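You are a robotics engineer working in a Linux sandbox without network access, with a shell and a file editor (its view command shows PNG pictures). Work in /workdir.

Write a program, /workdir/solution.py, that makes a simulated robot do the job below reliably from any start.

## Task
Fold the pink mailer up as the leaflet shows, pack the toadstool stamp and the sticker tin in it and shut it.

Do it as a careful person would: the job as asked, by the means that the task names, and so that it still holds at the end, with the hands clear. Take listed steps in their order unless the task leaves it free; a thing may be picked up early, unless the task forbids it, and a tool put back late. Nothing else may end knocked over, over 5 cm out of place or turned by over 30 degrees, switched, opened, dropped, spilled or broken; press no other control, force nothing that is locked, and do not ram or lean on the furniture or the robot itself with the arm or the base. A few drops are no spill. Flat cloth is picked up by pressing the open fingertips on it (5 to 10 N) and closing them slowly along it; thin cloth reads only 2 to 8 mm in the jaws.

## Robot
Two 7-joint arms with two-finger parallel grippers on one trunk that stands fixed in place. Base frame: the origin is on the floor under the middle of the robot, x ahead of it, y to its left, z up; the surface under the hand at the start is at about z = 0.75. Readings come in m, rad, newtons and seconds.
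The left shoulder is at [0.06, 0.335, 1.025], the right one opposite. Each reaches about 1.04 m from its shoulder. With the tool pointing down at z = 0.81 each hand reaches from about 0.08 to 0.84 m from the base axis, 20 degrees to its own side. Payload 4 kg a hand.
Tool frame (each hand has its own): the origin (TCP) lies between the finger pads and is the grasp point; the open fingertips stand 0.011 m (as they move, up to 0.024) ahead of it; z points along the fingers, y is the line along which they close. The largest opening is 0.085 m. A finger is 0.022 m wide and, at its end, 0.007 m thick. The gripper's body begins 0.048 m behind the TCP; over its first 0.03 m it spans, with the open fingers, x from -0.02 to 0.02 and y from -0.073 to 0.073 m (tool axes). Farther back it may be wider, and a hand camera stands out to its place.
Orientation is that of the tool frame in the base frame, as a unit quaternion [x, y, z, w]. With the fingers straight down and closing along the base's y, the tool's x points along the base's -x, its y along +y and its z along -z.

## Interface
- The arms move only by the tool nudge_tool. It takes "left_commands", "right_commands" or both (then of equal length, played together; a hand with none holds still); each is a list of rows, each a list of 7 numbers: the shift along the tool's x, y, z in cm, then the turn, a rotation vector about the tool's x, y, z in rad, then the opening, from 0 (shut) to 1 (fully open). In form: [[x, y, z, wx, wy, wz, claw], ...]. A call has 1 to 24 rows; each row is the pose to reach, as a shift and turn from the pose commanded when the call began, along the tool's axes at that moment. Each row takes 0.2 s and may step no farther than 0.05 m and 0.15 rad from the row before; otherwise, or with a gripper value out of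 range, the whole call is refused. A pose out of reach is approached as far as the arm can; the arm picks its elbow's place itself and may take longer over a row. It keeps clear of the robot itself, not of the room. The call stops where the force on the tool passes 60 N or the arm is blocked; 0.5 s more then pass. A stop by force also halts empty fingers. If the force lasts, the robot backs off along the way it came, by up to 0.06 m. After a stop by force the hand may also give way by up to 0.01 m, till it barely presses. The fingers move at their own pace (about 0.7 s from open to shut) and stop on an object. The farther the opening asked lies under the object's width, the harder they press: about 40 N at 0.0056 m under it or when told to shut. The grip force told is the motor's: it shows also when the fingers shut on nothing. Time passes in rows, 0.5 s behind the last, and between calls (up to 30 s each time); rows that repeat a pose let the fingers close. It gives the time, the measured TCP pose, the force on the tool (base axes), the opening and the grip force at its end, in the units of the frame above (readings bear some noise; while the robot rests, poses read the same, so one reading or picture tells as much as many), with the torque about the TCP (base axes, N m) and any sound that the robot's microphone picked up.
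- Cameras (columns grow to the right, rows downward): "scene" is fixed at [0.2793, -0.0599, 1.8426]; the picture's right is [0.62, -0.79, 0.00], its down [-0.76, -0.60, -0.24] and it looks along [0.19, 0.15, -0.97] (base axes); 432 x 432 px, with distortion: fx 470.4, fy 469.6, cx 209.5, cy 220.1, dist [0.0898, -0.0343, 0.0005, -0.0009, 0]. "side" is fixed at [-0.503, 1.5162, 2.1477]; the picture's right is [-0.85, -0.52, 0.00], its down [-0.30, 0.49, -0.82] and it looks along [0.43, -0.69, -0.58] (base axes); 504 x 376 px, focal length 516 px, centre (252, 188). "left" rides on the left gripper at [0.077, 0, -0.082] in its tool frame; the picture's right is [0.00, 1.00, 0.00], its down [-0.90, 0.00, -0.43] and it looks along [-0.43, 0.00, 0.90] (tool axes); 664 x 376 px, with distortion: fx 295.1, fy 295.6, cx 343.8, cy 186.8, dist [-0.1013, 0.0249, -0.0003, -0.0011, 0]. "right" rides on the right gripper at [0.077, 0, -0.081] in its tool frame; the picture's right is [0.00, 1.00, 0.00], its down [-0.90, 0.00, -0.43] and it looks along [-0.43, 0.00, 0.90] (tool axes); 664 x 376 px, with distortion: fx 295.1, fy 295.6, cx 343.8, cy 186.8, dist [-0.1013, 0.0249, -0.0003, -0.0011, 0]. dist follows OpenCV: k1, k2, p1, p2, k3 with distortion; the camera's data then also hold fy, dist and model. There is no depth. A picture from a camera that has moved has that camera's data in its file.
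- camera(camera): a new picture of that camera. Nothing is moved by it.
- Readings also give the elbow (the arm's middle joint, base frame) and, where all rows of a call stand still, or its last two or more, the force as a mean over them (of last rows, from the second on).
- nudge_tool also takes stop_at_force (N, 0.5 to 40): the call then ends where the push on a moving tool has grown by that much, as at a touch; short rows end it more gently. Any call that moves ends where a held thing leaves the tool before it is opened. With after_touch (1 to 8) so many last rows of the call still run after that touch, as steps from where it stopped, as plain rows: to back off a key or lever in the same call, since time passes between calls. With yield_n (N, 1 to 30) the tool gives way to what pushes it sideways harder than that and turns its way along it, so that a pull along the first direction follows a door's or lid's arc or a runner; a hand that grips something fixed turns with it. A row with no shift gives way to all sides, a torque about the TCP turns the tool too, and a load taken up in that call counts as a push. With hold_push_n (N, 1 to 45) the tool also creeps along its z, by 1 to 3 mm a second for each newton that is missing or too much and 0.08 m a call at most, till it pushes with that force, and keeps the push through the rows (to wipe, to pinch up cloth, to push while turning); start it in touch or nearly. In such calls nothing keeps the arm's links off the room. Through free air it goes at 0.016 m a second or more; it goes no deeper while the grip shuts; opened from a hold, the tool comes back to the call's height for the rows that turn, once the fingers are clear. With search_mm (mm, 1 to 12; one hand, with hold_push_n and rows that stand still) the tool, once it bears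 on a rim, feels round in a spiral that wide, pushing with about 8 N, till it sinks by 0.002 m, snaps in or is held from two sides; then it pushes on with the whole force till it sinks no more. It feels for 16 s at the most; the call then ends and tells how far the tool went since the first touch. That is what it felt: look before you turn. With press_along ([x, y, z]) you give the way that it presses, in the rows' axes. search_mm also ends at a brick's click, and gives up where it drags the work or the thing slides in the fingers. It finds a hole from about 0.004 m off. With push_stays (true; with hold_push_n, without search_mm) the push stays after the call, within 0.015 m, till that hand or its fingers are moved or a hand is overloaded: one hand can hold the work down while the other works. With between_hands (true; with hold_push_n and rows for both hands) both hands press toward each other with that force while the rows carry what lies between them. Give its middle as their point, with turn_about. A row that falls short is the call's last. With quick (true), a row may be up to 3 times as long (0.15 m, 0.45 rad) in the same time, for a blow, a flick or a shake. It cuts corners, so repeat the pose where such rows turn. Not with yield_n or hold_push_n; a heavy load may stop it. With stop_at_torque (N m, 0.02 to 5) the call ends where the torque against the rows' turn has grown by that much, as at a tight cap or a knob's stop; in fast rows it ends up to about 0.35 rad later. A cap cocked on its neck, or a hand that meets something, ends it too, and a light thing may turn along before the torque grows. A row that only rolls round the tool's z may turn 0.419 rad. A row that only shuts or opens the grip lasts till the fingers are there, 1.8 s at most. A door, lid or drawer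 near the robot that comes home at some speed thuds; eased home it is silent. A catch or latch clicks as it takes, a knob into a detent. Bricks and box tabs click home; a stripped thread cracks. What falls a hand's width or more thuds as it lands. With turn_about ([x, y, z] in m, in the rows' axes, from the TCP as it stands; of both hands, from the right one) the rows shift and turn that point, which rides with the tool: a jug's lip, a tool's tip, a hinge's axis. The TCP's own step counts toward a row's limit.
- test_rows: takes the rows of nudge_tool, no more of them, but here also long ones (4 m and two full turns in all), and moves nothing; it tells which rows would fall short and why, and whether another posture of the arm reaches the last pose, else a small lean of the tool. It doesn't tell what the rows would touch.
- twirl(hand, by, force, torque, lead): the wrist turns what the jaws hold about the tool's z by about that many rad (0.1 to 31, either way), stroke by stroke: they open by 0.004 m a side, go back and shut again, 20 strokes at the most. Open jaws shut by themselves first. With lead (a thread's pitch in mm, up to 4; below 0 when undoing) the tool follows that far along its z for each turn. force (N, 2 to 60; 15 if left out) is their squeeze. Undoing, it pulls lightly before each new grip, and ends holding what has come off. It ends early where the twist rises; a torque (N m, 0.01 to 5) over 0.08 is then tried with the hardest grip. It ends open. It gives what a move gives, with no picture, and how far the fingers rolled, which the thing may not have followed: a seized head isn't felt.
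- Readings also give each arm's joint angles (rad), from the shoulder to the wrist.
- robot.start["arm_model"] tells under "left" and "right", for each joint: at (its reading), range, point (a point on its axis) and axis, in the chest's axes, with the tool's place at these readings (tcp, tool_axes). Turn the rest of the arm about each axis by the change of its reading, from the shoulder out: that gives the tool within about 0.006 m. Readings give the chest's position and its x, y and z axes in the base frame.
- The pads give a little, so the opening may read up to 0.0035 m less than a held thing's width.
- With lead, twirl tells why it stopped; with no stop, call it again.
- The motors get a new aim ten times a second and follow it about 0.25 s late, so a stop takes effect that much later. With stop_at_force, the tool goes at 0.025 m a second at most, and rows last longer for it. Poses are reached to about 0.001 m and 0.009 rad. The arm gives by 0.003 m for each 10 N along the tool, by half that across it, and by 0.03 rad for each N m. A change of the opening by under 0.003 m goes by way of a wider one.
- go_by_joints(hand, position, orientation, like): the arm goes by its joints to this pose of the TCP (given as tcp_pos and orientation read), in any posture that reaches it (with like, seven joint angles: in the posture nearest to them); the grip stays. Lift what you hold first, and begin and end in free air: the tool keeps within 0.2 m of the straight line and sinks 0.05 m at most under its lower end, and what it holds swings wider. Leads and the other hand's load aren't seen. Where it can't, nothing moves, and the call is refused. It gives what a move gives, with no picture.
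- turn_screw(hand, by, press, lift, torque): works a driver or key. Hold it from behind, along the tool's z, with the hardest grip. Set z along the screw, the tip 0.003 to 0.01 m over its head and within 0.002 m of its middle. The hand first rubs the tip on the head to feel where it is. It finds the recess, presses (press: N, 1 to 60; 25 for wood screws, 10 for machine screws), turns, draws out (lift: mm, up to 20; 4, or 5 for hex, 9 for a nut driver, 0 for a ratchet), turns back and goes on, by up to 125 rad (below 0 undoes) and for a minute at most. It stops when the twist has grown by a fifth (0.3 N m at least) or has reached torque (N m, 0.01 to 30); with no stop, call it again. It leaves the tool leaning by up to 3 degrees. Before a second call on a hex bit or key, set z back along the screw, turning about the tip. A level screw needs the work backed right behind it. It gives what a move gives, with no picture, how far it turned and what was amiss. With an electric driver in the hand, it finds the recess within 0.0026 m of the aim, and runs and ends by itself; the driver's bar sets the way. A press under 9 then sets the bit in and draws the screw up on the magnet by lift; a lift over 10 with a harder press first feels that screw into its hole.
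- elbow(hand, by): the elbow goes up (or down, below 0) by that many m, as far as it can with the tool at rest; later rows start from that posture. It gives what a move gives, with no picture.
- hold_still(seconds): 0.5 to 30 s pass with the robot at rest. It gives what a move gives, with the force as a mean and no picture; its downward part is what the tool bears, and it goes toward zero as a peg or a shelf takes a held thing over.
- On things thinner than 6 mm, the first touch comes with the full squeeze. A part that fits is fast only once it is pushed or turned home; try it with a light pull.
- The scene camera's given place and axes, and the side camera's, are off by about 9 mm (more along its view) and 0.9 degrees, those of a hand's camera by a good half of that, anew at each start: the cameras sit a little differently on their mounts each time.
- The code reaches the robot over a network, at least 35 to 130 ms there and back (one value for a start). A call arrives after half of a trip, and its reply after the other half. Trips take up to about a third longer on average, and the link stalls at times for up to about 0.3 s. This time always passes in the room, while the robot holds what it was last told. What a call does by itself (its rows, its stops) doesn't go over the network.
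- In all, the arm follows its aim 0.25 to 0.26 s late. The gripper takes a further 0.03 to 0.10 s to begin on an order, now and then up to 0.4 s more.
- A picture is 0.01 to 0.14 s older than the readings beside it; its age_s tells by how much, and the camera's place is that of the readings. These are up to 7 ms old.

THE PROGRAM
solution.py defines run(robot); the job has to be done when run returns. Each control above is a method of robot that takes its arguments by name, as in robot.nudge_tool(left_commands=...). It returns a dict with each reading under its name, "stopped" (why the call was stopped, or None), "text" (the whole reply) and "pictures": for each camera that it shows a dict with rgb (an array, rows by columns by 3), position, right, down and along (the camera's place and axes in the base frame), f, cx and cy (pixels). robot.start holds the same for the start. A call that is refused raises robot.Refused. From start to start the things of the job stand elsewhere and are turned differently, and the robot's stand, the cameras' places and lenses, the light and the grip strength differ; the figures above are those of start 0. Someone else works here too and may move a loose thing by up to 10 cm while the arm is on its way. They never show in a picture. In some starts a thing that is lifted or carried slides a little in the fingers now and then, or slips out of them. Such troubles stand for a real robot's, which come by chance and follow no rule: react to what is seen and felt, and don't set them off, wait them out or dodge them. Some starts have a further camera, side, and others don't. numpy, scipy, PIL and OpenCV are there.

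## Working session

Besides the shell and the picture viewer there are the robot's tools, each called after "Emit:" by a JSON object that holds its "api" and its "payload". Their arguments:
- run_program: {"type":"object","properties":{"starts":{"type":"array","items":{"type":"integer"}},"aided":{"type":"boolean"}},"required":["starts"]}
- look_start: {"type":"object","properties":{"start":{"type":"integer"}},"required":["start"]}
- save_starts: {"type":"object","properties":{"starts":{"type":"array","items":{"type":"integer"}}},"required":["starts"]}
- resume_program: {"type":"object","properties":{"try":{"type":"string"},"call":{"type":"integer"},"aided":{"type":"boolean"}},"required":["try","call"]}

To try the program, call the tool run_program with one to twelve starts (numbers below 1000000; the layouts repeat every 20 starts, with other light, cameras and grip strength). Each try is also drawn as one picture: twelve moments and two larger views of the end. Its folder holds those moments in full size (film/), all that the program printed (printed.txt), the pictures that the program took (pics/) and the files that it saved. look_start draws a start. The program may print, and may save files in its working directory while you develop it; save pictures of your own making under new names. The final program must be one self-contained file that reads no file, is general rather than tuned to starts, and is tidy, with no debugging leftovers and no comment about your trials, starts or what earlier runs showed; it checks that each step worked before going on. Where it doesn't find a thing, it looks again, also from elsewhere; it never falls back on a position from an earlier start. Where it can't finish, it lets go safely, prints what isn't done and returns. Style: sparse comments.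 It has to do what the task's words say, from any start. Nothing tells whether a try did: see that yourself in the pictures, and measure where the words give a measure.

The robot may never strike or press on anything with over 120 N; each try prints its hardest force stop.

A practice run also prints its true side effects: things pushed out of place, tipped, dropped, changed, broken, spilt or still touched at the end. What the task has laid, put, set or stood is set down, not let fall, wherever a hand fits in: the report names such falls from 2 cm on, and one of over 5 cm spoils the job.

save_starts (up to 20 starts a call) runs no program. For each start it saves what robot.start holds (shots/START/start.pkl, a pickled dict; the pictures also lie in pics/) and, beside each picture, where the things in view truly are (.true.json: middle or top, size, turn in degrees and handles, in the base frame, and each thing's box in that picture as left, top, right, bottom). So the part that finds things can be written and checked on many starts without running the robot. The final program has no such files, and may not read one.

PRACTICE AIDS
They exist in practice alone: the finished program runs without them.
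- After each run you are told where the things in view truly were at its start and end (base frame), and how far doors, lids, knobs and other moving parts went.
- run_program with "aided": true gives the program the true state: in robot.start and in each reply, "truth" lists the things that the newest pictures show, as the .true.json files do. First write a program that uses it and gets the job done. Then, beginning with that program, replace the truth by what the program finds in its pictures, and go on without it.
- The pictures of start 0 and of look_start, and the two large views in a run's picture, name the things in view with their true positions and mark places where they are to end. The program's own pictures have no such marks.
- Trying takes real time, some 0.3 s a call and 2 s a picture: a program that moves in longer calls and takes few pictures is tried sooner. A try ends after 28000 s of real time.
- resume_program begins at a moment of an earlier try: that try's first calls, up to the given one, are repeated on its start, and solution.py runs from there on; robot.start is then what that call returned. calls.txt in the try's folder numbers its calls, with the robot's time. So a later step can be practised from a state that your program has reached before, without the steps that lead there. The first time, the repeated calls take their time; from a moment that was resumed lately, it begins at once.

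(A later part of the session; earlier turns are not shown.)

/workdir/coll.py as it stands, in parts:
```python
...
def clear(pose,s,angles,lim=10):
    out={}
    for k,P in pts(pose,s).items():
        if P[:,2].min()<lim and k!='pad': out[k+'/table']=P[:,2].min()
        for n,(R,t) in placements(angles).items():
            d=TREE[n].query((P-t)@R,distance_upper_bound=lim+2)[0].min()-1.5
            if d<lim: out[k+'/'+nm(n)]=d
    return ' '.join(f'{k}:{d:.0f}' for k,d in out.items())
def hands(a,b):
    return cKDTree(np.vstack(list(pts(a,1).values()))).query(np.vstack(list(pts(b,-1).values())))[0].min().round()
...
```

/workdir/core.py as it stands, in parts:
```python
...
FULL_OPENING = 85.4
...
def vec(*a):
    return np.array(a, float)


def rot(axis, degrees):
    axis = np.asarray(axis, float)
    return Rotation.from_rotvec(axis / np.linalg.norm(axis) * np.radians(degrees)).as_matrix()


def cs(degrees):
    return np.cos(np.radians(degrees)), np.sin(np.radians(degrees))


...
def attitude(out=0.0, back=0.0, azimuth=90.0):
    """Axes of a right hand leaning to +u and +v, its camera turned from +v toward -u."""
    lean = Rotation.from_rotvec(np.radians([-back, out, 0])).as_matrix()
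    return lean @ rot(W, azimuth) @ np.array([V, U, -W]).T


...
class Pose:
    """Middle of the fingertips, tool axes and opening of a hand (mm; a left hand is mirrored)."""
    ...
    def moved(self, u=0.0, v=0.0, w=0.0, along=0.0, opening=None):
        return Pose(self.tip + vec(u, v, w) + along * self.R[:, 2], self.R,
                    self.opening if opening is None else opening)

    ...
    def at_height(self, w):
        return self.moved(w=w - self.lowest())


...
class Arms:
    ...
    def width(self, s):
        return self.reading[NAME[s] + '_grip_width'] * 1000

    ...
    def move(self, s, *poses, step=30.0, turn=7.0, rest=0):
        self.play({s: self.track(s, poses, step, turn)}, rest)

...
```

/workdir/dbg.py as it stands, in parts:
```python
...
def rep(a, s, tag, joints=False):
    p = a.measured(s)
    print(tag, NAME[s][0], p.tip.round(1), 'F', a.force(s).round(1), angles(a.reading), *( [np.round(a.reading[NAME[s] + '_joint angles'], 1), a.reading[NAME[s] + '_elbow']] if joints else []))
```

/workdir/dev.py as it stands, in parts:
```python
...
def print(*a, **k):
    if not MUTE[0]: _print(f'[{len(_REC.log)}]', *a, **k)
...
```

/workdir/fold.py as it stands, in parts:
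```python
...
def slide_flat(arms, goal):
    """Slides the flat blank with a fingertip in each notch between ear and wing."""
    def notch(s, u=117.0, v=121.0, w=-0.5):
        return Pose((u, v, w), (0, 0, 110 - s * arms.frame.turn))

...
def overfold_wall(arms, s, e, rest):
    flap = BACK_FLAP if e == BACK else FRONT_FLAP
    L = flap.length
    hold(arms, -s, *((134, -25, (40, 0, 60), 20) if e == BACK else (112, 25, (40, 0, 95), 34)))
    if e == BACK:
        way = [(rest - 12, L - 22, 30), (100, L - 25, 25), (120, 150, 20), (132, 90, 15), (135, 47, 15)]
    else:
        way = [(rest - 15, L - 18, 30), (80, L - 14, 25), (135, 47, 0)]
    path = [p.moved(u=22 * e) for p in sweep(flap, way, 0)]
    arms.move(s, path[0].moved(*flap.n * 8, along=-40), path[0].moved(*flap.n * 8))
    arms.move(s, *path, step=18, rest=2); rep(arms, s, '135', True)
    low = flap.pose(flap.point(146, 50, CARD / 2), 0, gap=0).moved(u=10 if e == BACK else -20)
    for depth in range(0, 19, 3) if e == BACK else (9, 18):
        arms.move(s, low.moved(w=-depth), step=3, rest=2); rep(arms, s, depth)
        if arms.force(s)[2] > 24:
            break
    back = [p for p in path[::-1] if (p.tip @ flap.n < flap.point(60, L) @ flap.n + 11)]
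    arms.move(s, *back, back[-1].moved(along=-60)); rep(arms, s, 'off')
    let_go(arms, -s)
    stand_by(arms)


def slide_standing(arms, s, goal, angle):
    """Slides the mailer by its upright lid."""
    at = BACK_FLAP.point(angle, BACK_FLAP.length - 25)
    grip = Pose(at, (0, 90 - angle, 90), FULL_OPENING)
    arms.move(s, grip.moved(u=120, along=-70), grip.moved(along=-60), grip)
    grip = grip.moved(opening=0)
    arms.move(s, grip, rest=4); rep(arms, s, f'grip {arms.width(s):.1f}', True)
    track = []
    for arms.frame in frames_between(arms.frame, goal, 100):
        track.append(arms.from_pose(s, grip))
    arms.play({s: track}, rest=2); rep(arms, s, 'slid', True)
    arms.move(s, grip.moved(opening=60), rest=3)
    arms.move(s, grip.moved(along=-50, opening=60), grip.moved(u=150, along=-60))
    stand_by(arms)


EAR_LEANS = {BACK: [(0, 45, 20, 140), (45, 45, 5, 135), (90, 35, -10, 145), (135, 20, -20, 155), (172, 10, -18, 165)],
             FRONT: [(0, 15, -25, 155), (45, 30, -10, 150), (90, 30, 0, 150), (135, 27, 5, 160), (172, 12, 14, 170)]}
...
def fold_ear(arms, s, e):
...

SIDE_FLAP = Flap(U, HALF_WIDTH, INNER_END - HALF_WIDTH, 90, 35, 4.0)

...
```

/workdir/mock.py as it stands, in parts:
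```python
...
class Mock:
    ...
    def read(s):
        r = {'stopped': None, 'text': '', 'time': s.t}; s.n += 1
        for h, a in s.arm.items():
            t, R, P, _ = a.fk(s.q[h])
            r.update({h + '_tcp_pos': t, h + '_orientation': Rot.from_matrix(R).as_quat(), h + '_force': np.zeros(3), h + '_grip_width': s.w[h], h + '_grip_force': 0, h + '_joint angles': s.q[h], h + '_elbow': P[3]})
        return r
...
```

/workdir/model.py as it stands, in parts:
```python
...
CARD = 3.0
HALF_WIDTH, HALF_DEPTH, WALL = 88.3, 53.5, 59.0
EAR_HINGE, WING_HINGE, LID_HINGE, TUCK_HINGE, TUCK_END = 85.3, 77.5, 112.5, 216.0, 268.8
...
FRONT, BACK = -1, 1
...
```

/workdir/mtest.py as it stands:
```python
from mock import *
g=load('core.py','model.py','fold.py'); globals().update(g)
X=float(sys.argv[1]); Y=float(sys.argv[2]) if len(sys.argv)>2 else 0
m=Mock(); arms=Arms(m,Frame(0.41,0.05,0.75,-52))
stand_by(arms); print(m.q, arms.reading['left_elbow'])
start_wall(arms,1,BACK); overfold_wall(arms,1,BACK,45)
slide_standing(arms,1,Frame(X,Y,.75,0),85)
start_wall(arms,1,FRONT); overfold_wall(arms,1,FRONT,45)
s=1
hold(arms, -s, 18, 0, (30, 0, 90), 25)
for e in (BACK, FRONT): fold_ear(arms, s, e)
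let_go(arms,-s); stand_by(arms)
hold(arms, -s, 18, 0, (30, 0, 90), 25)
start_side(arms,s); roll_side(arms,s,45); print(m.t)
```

```bash
cd /workdir; python3 - <<'EOF'
s=open('fold.py').read()
s=s.replace("for depth in range(0, 19, 3) if e == BACK else (9, 18):","for depth in (12, 21, 27):").replace("> 24:","> 30:")
s=s.replace("def notch(s, u=117.0, v=121.0, w=-0.5):","def notch(s, u=114.0, v=120.5, w=-0.5):")
s=s.replace("grip = Pose(at, (0, 90 - angle, 90), FULL_OPENING)","grip = Pose(at + vec(25, 0, -3), rot(U, angle - 90) @ attitude(25, 0, 90), FULL_OPENING)")
i=s.index('EAR_LEANS ='); j=s.index('SIDE_FLAP =')
s=s[:i]+'''EAR_LEANS = np.array([(0, 48, 20, 95), (45, 48, 5, 100), (90, 35, -12, 100), (135, 15, -25, 105), (172, 5, -26, 110)], float)


def at_back_ear(angle, back_off=0.0, radius=33.0):
    R = attitude(*(np.interp(angle, EAR_LEANS[:, 0], EAR_LEANS[:, i]) for i in (1, 2, 3)))
    c, s = cs(angle)
    along, push = vec(c, -s, 0), vec(-s, -c, 0)
    reach = 11 * abs(R[:, 0] @ push) + 7 * abs(R[:, 1] @ push) + CARD / 2 + back_off
    return Pose(vec(EAR_HINGE, HALF_DEPTH + 2.5, 0) + radius * along - reach * push, R).at_height(5)


def fold_back_ear(arms, s):
    start = at_back_ear(0, 16)
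    arms.move(s, start.moved(along=-90, w=50), start.moved(along=-25))
    arms.move(s, start, step=8); rep(arms, s, 'start', True)
    for a, b in ((0, 90), (100, 150), (160, 180)):
        arms.move(s, *[at_back_ear(x) for x in np.arange(a, b + 1, 10)], rest=2); rep(arms, s, b, True)
    arms.move(s, *[at_back_ear(x) for x in np.arange(165, 69, -15)], at_back_ear(70).moved(along=-100)); rep(arms, s, 'off')


def crimp(arms, s, hinge, way, R, radius, pinch, gap=60.0):
    """One finger sweeps a flap round its upright crease toward way * v, then both pinch it onto its panel."""
    half = 11 * abs(R[0, 0])
    def pose(angle, back_off=0.0):
        c, n = cs(angle)
        along, push = vec(c, way * n, 0), vec(-n, way * c, 0)
        finger = hinge + radius * along - (half * n + 3.5 * abs(c) + CARD / 2 + back_off) * push
        return Pose(finger - way * (gap / 2 + 3.5) * V, R, gap)
    start = pose(0, 20)
    arms.move(s, start.moved(along=-110), start); rep(arms, s, 'start', True)
    arms.move(s, *[pose(a) for a in range(0, 91, 15)], rest=2); rep(arms, s, '90', True)
    arms.move(s, *[pose(a) for a in (105, 120, 135)], rest=2); rep(arms, s, '135')
    shut = Pose(hinge + vec(-radius, way * (pinch / 2 - CARD / 2), 0), R, pinch)
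    arms.move(s, shut, step=3, rest=3); rep(arms, s, f'pinch {arms.width(s):.1f}', True)
    arms.move(s, pose(135), step=4)
    arms.move(s, pose(110), pose(85), pose(70), pose(70).moved(along=-100)); rep(arms, s, 'off')


def fold_front_ear(arms, s):
    crimp(arms, s, vec(EAR_HINGE, -HALF_DEPTH, 20), 1, attitude(0, 0, -90), 32, 8)


'''+s[j:]
open('fold.py','w').write(s)
s=open('mtest.py').read()
s=s.replace("for e in (BACK, FRONT): fold_ear(arms, s, e)","fold_back_ear(arms,s); fold_front_ear(arms,s)")
open('mtest.py','w').write(s)
EOF
python3 mtest.py 0.53; python3 - <<'EOF'
exec(open('coll.py').read()); exec(open('fold.py').read())
H=Pose((22,-4,0),(30,0,90)).at_height(3)
for a in (0,20,45,70,90,120,150,172):
    A={('wall',1):82,('wall',-1):82,('ear',1,1):a}
    print(a,clear(at_back_ear(a),1,A,7).replace('pad/',"p"),hands(at_back_ear(a),H))
print(clear(H,-1,{('wall',1):88,('wall',-1):85,('ear',-1,1):93,('ear',-1,-1):93}))
EOF
```

```text
{'left': array([-0.27884369,  0.37134875, -0.46533642,  1.59780583,  0.01221996,
        1.27266624,  1.57735025]), 'right': array([-0.27969562,  0.37128138, -0.46539549,  1.59787896,  0.01216287,
        1.27274645,  1.57800208])} [0.20252919 0.37719994 1.41793991]
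  4 l start_wall:124/hold:39 q6=0.16
  5 l start_wall:124/hold:46 q6=0.15
  6 l start_wall:124/hold:46 q6=0.13
  7 l start_wall:124/hold:46 q6=0.12
  elbow right slide_standing:166 [ 0.1  0.7 -0.   1.1 -0.4  1.4  1.6]
  58 r start_wall:125/lift_flap:99 ey=0.06
  59 r start_wall:125/lift_flap:101 ey=0.07
  60 r start_wall:127 ey=0.08
  61 r start_wall:128 ey=0.06
  elbow left overfold_wall:135/hold:37 [-0.   0.7 -0.   1.7 -0.8  0.9  2.2]
  70 r overfold_wall:141 ey=0.07
  71 r overfold_wall:142 ey=0.07
  elbow right fold_back_ear:186 [-0.   1.3  0.   1.  -0.8  1.5  2. ]
  89 r fold_back_ear:186 q6=-0.57 q7=3.05
  90 r fold_back_ear:186 SHORT q6=-0.61 q7=3.05
  91 r fold_back_ear:187 q6=0.11 q7=3.05
  94 r fold_front_ear:209/crimp:200 ey=0.10
  95 r fold_front_ear:209/crimp:201 ey=0.09
  96 r fold_front_ear:209/crimp:203 ey=0.09
  97 r fold_front_ear:209/crimp:204 ey=0.09
  98 r fold_front_ear:209/crimp:205 ey=0.09
  elbow right start_side:217/lift_flap:99 [ 0.   0.8 -0.   1.8 -0.6  0.7  2. ]
  122 r roll_side:231 q7=3.03
  123 r roll_side:233 q7=3.01
306.2
0 pear++:0 pouter+:6 finger/ear++:0 133.0
20 pear++:-0 pouter+:3 finger/ear++:3 125.0
45 pear++:0 pouter+:2 115.0
70 pear++:1 pouter+:2 85.0
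90 pear++:0 pouter+:2 link/wing+:3 59.0
120 pbase:3 pear++:-0 pouter+:2 link/ear+-:2 14.0
150 pbase:2 pear++:-0 link/wall-:-1 link/ear+-:-0 5.0
172 pbase:2 pwall+:2 pear++:-0 link/wall-:3 link/lid:2 1.0
pad/base:0 link/wall-:4 link/wall+:8 link/lid:0 link/ear--:8 link/ear-+:8 link/wing-:-0
```

```bash
cd /workdir && cat mk.sh && cat core.py
```

```text
#!/bin/bash
# usage: mk.sh "files" [try call]
cd /workdir
if [ -n "$2" ]; then R="REPLAY = ('$2', $3)"; else R="REPLAY = None"; fi
( cat $1; echo; echo "$R"; cat dev.py ) > solution.py
python3 -m py_compile solution.py
import re

import numpy as np
import cv2
from scipy.spatial.transform import Rotation

RIGHT, LEFT = 1, -1
NAME = {RIGHT: 'right', LEFT: 'left'}
FULL_OPENING = 85.4


class Failed(Exception):
    pass


def vec(*a):
    return np.array(a, float)


def rot(axis, degrees):
    axis = np.asarray(axis, float)
    return Rotation.from_rotvec(axis / np.linalg.norm(axis) * np.radians(degrees)).as_matrix()


def cs(degrees):
    return np.cos(np.radians(degrees)), np.sin(np.radians(degrees))


U, V, W = np.eye(3)


def tip_length(opening):
    """How far the fingertips stand ahead of the TCP (mm)."""
    return np.sqrt(57.5 ** 2 - (37 - (FULL_OPENING - opening) / 2) ** 2) - 33


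def attitude(out=0.0, back=0.0, azimuth=90.0):
    """Axes of a right hand leaning to +u and +v, its camera turned from +v toward -u."""
    lean = Rotation.from_rotvec(np.radians([-back, out, 0])).as_matrix()
    return lean @ rot(W, azimuth) @ np.array([V, U, -W]).T


def attitude_angles(R):
    axis = np.cross(W, -R[:, 2])
    size = np.linalg.norm(axis)
    lean = axis * np.arctan2(size, -R[2, 2]) / max(size, 1e-12)
    x = Rotation.from_rotvec(-lean).apply(R[:, 0].copy())
    azimuth = (np.degrees(np.arctan2(-x[0], x[1])) + 120) % 360 - 120
    return vec(np.degrees(lean[1]), -np.degrees(lean[0]), azimuth)


class Pose:
    """Middle of the fingertips, tool axes and opening of a hand (mm; a left hand is mirrored)."""

    def __init__(self, at, R, opening=0.0, point=(0, 0, 0)):
        self.R = R if np.ndim(R) == 2 else attitude(*R)
        self.tip = np.asarray(at, float) - self.R @ np.asarray(point, float)
        self.opening = opening

    def moved(self, u=0.0, v=0.0, w=0.0, along=0.0, opening=None):
        return Pose(self.tip + vec(u, v, w) + along * self.R[:, 2], self.R,
                    self.opening if opening is None else opening)

    def lowest(self):
        return self.tip[2] - 11 * abs(self.R[2, 0]) - (self.opening / 2 + 7) * abs(self.R[2, 1])

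    def at_height(self, w):
        return self.moved(w=w - self.lowest())


class Frame:
    """A place on the table: u to the right, v ahead (the mailer's lid side), w up, in mm."""

    def __init__(self, x, y, z, turn=0.0):
        self.origin = vec(x, y, z)
        self.turn = turn
        self.R = rot(W, turn - 90)

    def to_world(self, p):
        return self.origin + np.asarray(p, float) @ self.R.T / 1000

    def to_local(self, p):
        return (np.asarray(p, float) - self.origin) @ self.R * 1000


class Linkage:
    """Predicts where an arm will put its elbow."""

    def __init__(self, model, chest):
        self.zero = vec(*model['at'])
        self.points = np.array(model['point']) + chest
        self.axes = np.array(model['axis']) / np.linalg.norm(model['axis'], axis=1)[:, None]
        self.tool = vec(*model['tcp']) + chest, np.array(model['tool_axes']).T

    def forward(self, joints):
        R, t, points, axes = np.eye(3), np.zeros(3), [], []
        for p, a, r in zip(self.points, self.axes,
                           Rotation.from_rotvec(self.axes * (joints - self.zero)[:, None]).as_matrix()):
            points.append(R @ p + t)
            axes.append(R @ a)
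            R, t = R @ r, t + R @ (p - r @ p)
        return R @ self.tool[0] + t, R @ self.tool[1], np.array(points), np.array(axes)

    def elbows(self, joints, rows):
        for p, R, _ in rows:
            for _ in range(3):
                t, now, points, axes = self.forward(joints)
                J = np.vstack([np.cross(axes, t - points).T, axes.T])
                error = np.r_[p - t, Rotation.from_matrix(R @ now.T).as_rotvec()]
                joints = joints + J.T @ np.linalg.solve(J @ J.T + 1e-5 * np.eye(6), error)
            yield points[3]


class Arms:
    ELBOW_ROOM = 0.46
    POSTURE = [-0.42, 0.42, -0.55, 1.6, 0.05, 1.2, 1.95]

    def __init__(self, robot, frame):
        self.robot = robot
        self.frame = frame
        self.reading = robot.start
        chest = vec(*robot.start['chest position'])
        self.linkage = {s: Linkage(robot.start['arm_model'][NAME[s]], chest) for s in NAME}
        self.aim = {s: self.tcp(s) for s in NAME}
        self.opening = {s: min(self.width(s), FULL_OPENING) for s in NAME}

    def tcp(self, s):
        return (vec(*self.reading[NAME[s] + '_tcp_pos']),
                Rotation.from_quat(self.reading[NAME[s] + '_orientation']).as_matrix())

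    def width(self, s):
        return self.reading[NAME[s] + '_grip_width'] * 1000

    def force(self, s):
        f = self.reading.get(NAME[s] + '_mean force', self.reading[NAME[s] + '_force'])
        return vec(*f) @ self.frame.R * vec(s, 1, 1)

    def to_pose(self, s, p, R, opening):
        tip = self.frame.to_local(p + R[:, 2] * tip_length(opening) / 1000) * vec(s, 1, 1)
        return Pose(tip, np.diag([s, 1, 1]) @ self.frame.R.T @ R @ np.diag([1, s, 1]), opening)

    def from_pose(self, s, pose):
        R = self.frame.R @ np.diag([s, 1, 1]) @ pose.R @ np.diag([1, s, 1])
        tip = self.frame.to_world(pose.tip * vec(s, 1, 1))
        return tip - R[:, 2] * tip_length(pose.opening) / 1000, R, pose.opening

    def aimed(self, s):
        return self.to_pose(s, *self.aim[s], self.opening[s])

    def measured(self, s):
        return self.to_pose(s, *self.tcp(s), min(self.width(s), FULL_OPENING))

    def track(self, s, poses, step=30.0, turn=7.0):
        """Rows of at most `step` mm and `turn` degrees through the poses."""
        rows, a = [], self.aimed(s)
        for b in poses:
            ea, eb = attitude_angles(a.R), attitude_angles(b.R)
            n = max(1, int(np.ceil(max(np.linalg.norm(b.tip - a.tip) / step,
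                                       np.linalg.norm(eb - ea) / turn) - 1e-6)))
            for t in np.arange(1, n + 1) / n:
                between = Pose(a.tip + t * (b.tip - a.tip), ea + t * (eb - ea),
                               a.opening + t * (b.opening - a.opening))
                rows.append(self.from_pose(s, between))
            a = b
        return rows

    def commands(self, s, rows):
        p0, R0 = self.aim[s]
        return [[*map(float, (p - p0) @ R0 * 100), *map(float, Rotation.from_matrix(R0.T @ R).as_rotvec()),
                 float(np.clip(opening / FULL_OPENING, 0, 1))] for p, R, opening in rows]

    def rows_with_room(self, s, rows):
        """How many rows can run before the elbow swings out toward the furniture."""
        elbows = self.linkage[s].elbows(vec(*self.reading[NAME[s] + '_joint angles']), rows)
        limit = max(self.ELBOW_ROOM, -s * self.reading[NAME[s] + '_elbow'][1] + 0.005)
        return next((i for i, elbow in enumerate(elbows) if -s * elbow[1] > limit), len(rows))

    def raise_elbow(self, s):
        self.reading = self.robot.elbow(hand=NAME[s], by=0.2)
        note(self)

    def straighten(self, s):
        """Brings the arm back to its usual posture where it has drifted from it."""
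        if np.abs(vec(*self.reading[NAME[s] + '_joint angles']) - self.POSTURE).max() > 0.3:
            p, R = self.aim[s]
            self.reading = self.robot.go_by_joints(hand=NAME[s], position=p.tolist(), like=self.POSTURE,
                                                   orientation=Rotation.from_matrix(R).as_quat().tolist())
            note(self)

    def play(self, tracks, rest=0):
        n = max(map(len, tracks.values())) + rest
        tracks = {s: t + t[-1:] * (n - len(t)) for s, t in tracks.items()}
        while n:
            m = min(n, 24)
            for s, t in tracks.items():
                if self.rows_with_room(s, t[:m]) < min(m, 3):
                    self.raise_elbow(s)
                m = max(min(m, 3), self.rows_with_room(s, t[:m]))
            self.reading = self.robot.nudge_tool(**{NAME[s] + '_commands': self.commands(s, t[:m])
                                                    for s, t in tracks.items()})
            note(self)
            stopped = self.reading['stopped']
            if stopped:
                for s in NAME:
                    tracks.setdefault(s, [(*self.aim[s], self.opening[s])] * n)
                    self.aim[s] = self.tcp(s)
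                if 'left the tool' not in stopped:
                    raise Failed(stopped)
                m = max(0, int(re.search(r'row (\d+)', stopped).group(1)) - 2)
            elif any('out of reach' in key for key in self.reading):
                self.aim = {s: self.tcp(s) for s in NAME}
                raise Failed('a pose was out of reach')
            else:
                for s, t in tracks.items():
                    self.aim[s], self.opening[s] = t[m - 1][:2], t[m - 1][2]
            n -= m
            tracks = {s: t[m:] for s, t in tracks.items()}

    def move(self, s, *poses, step=30.0, turn=7.0, rest=0):
        self.play({s: self.track(s, poses, step, turn)}, rest)

    def move_both(self, paths, step=30.0, turn=7.0, rest=0):
        self.play({s: self.track(s, poses, step, turn) for s, poses in paths.items()}, rest)
```

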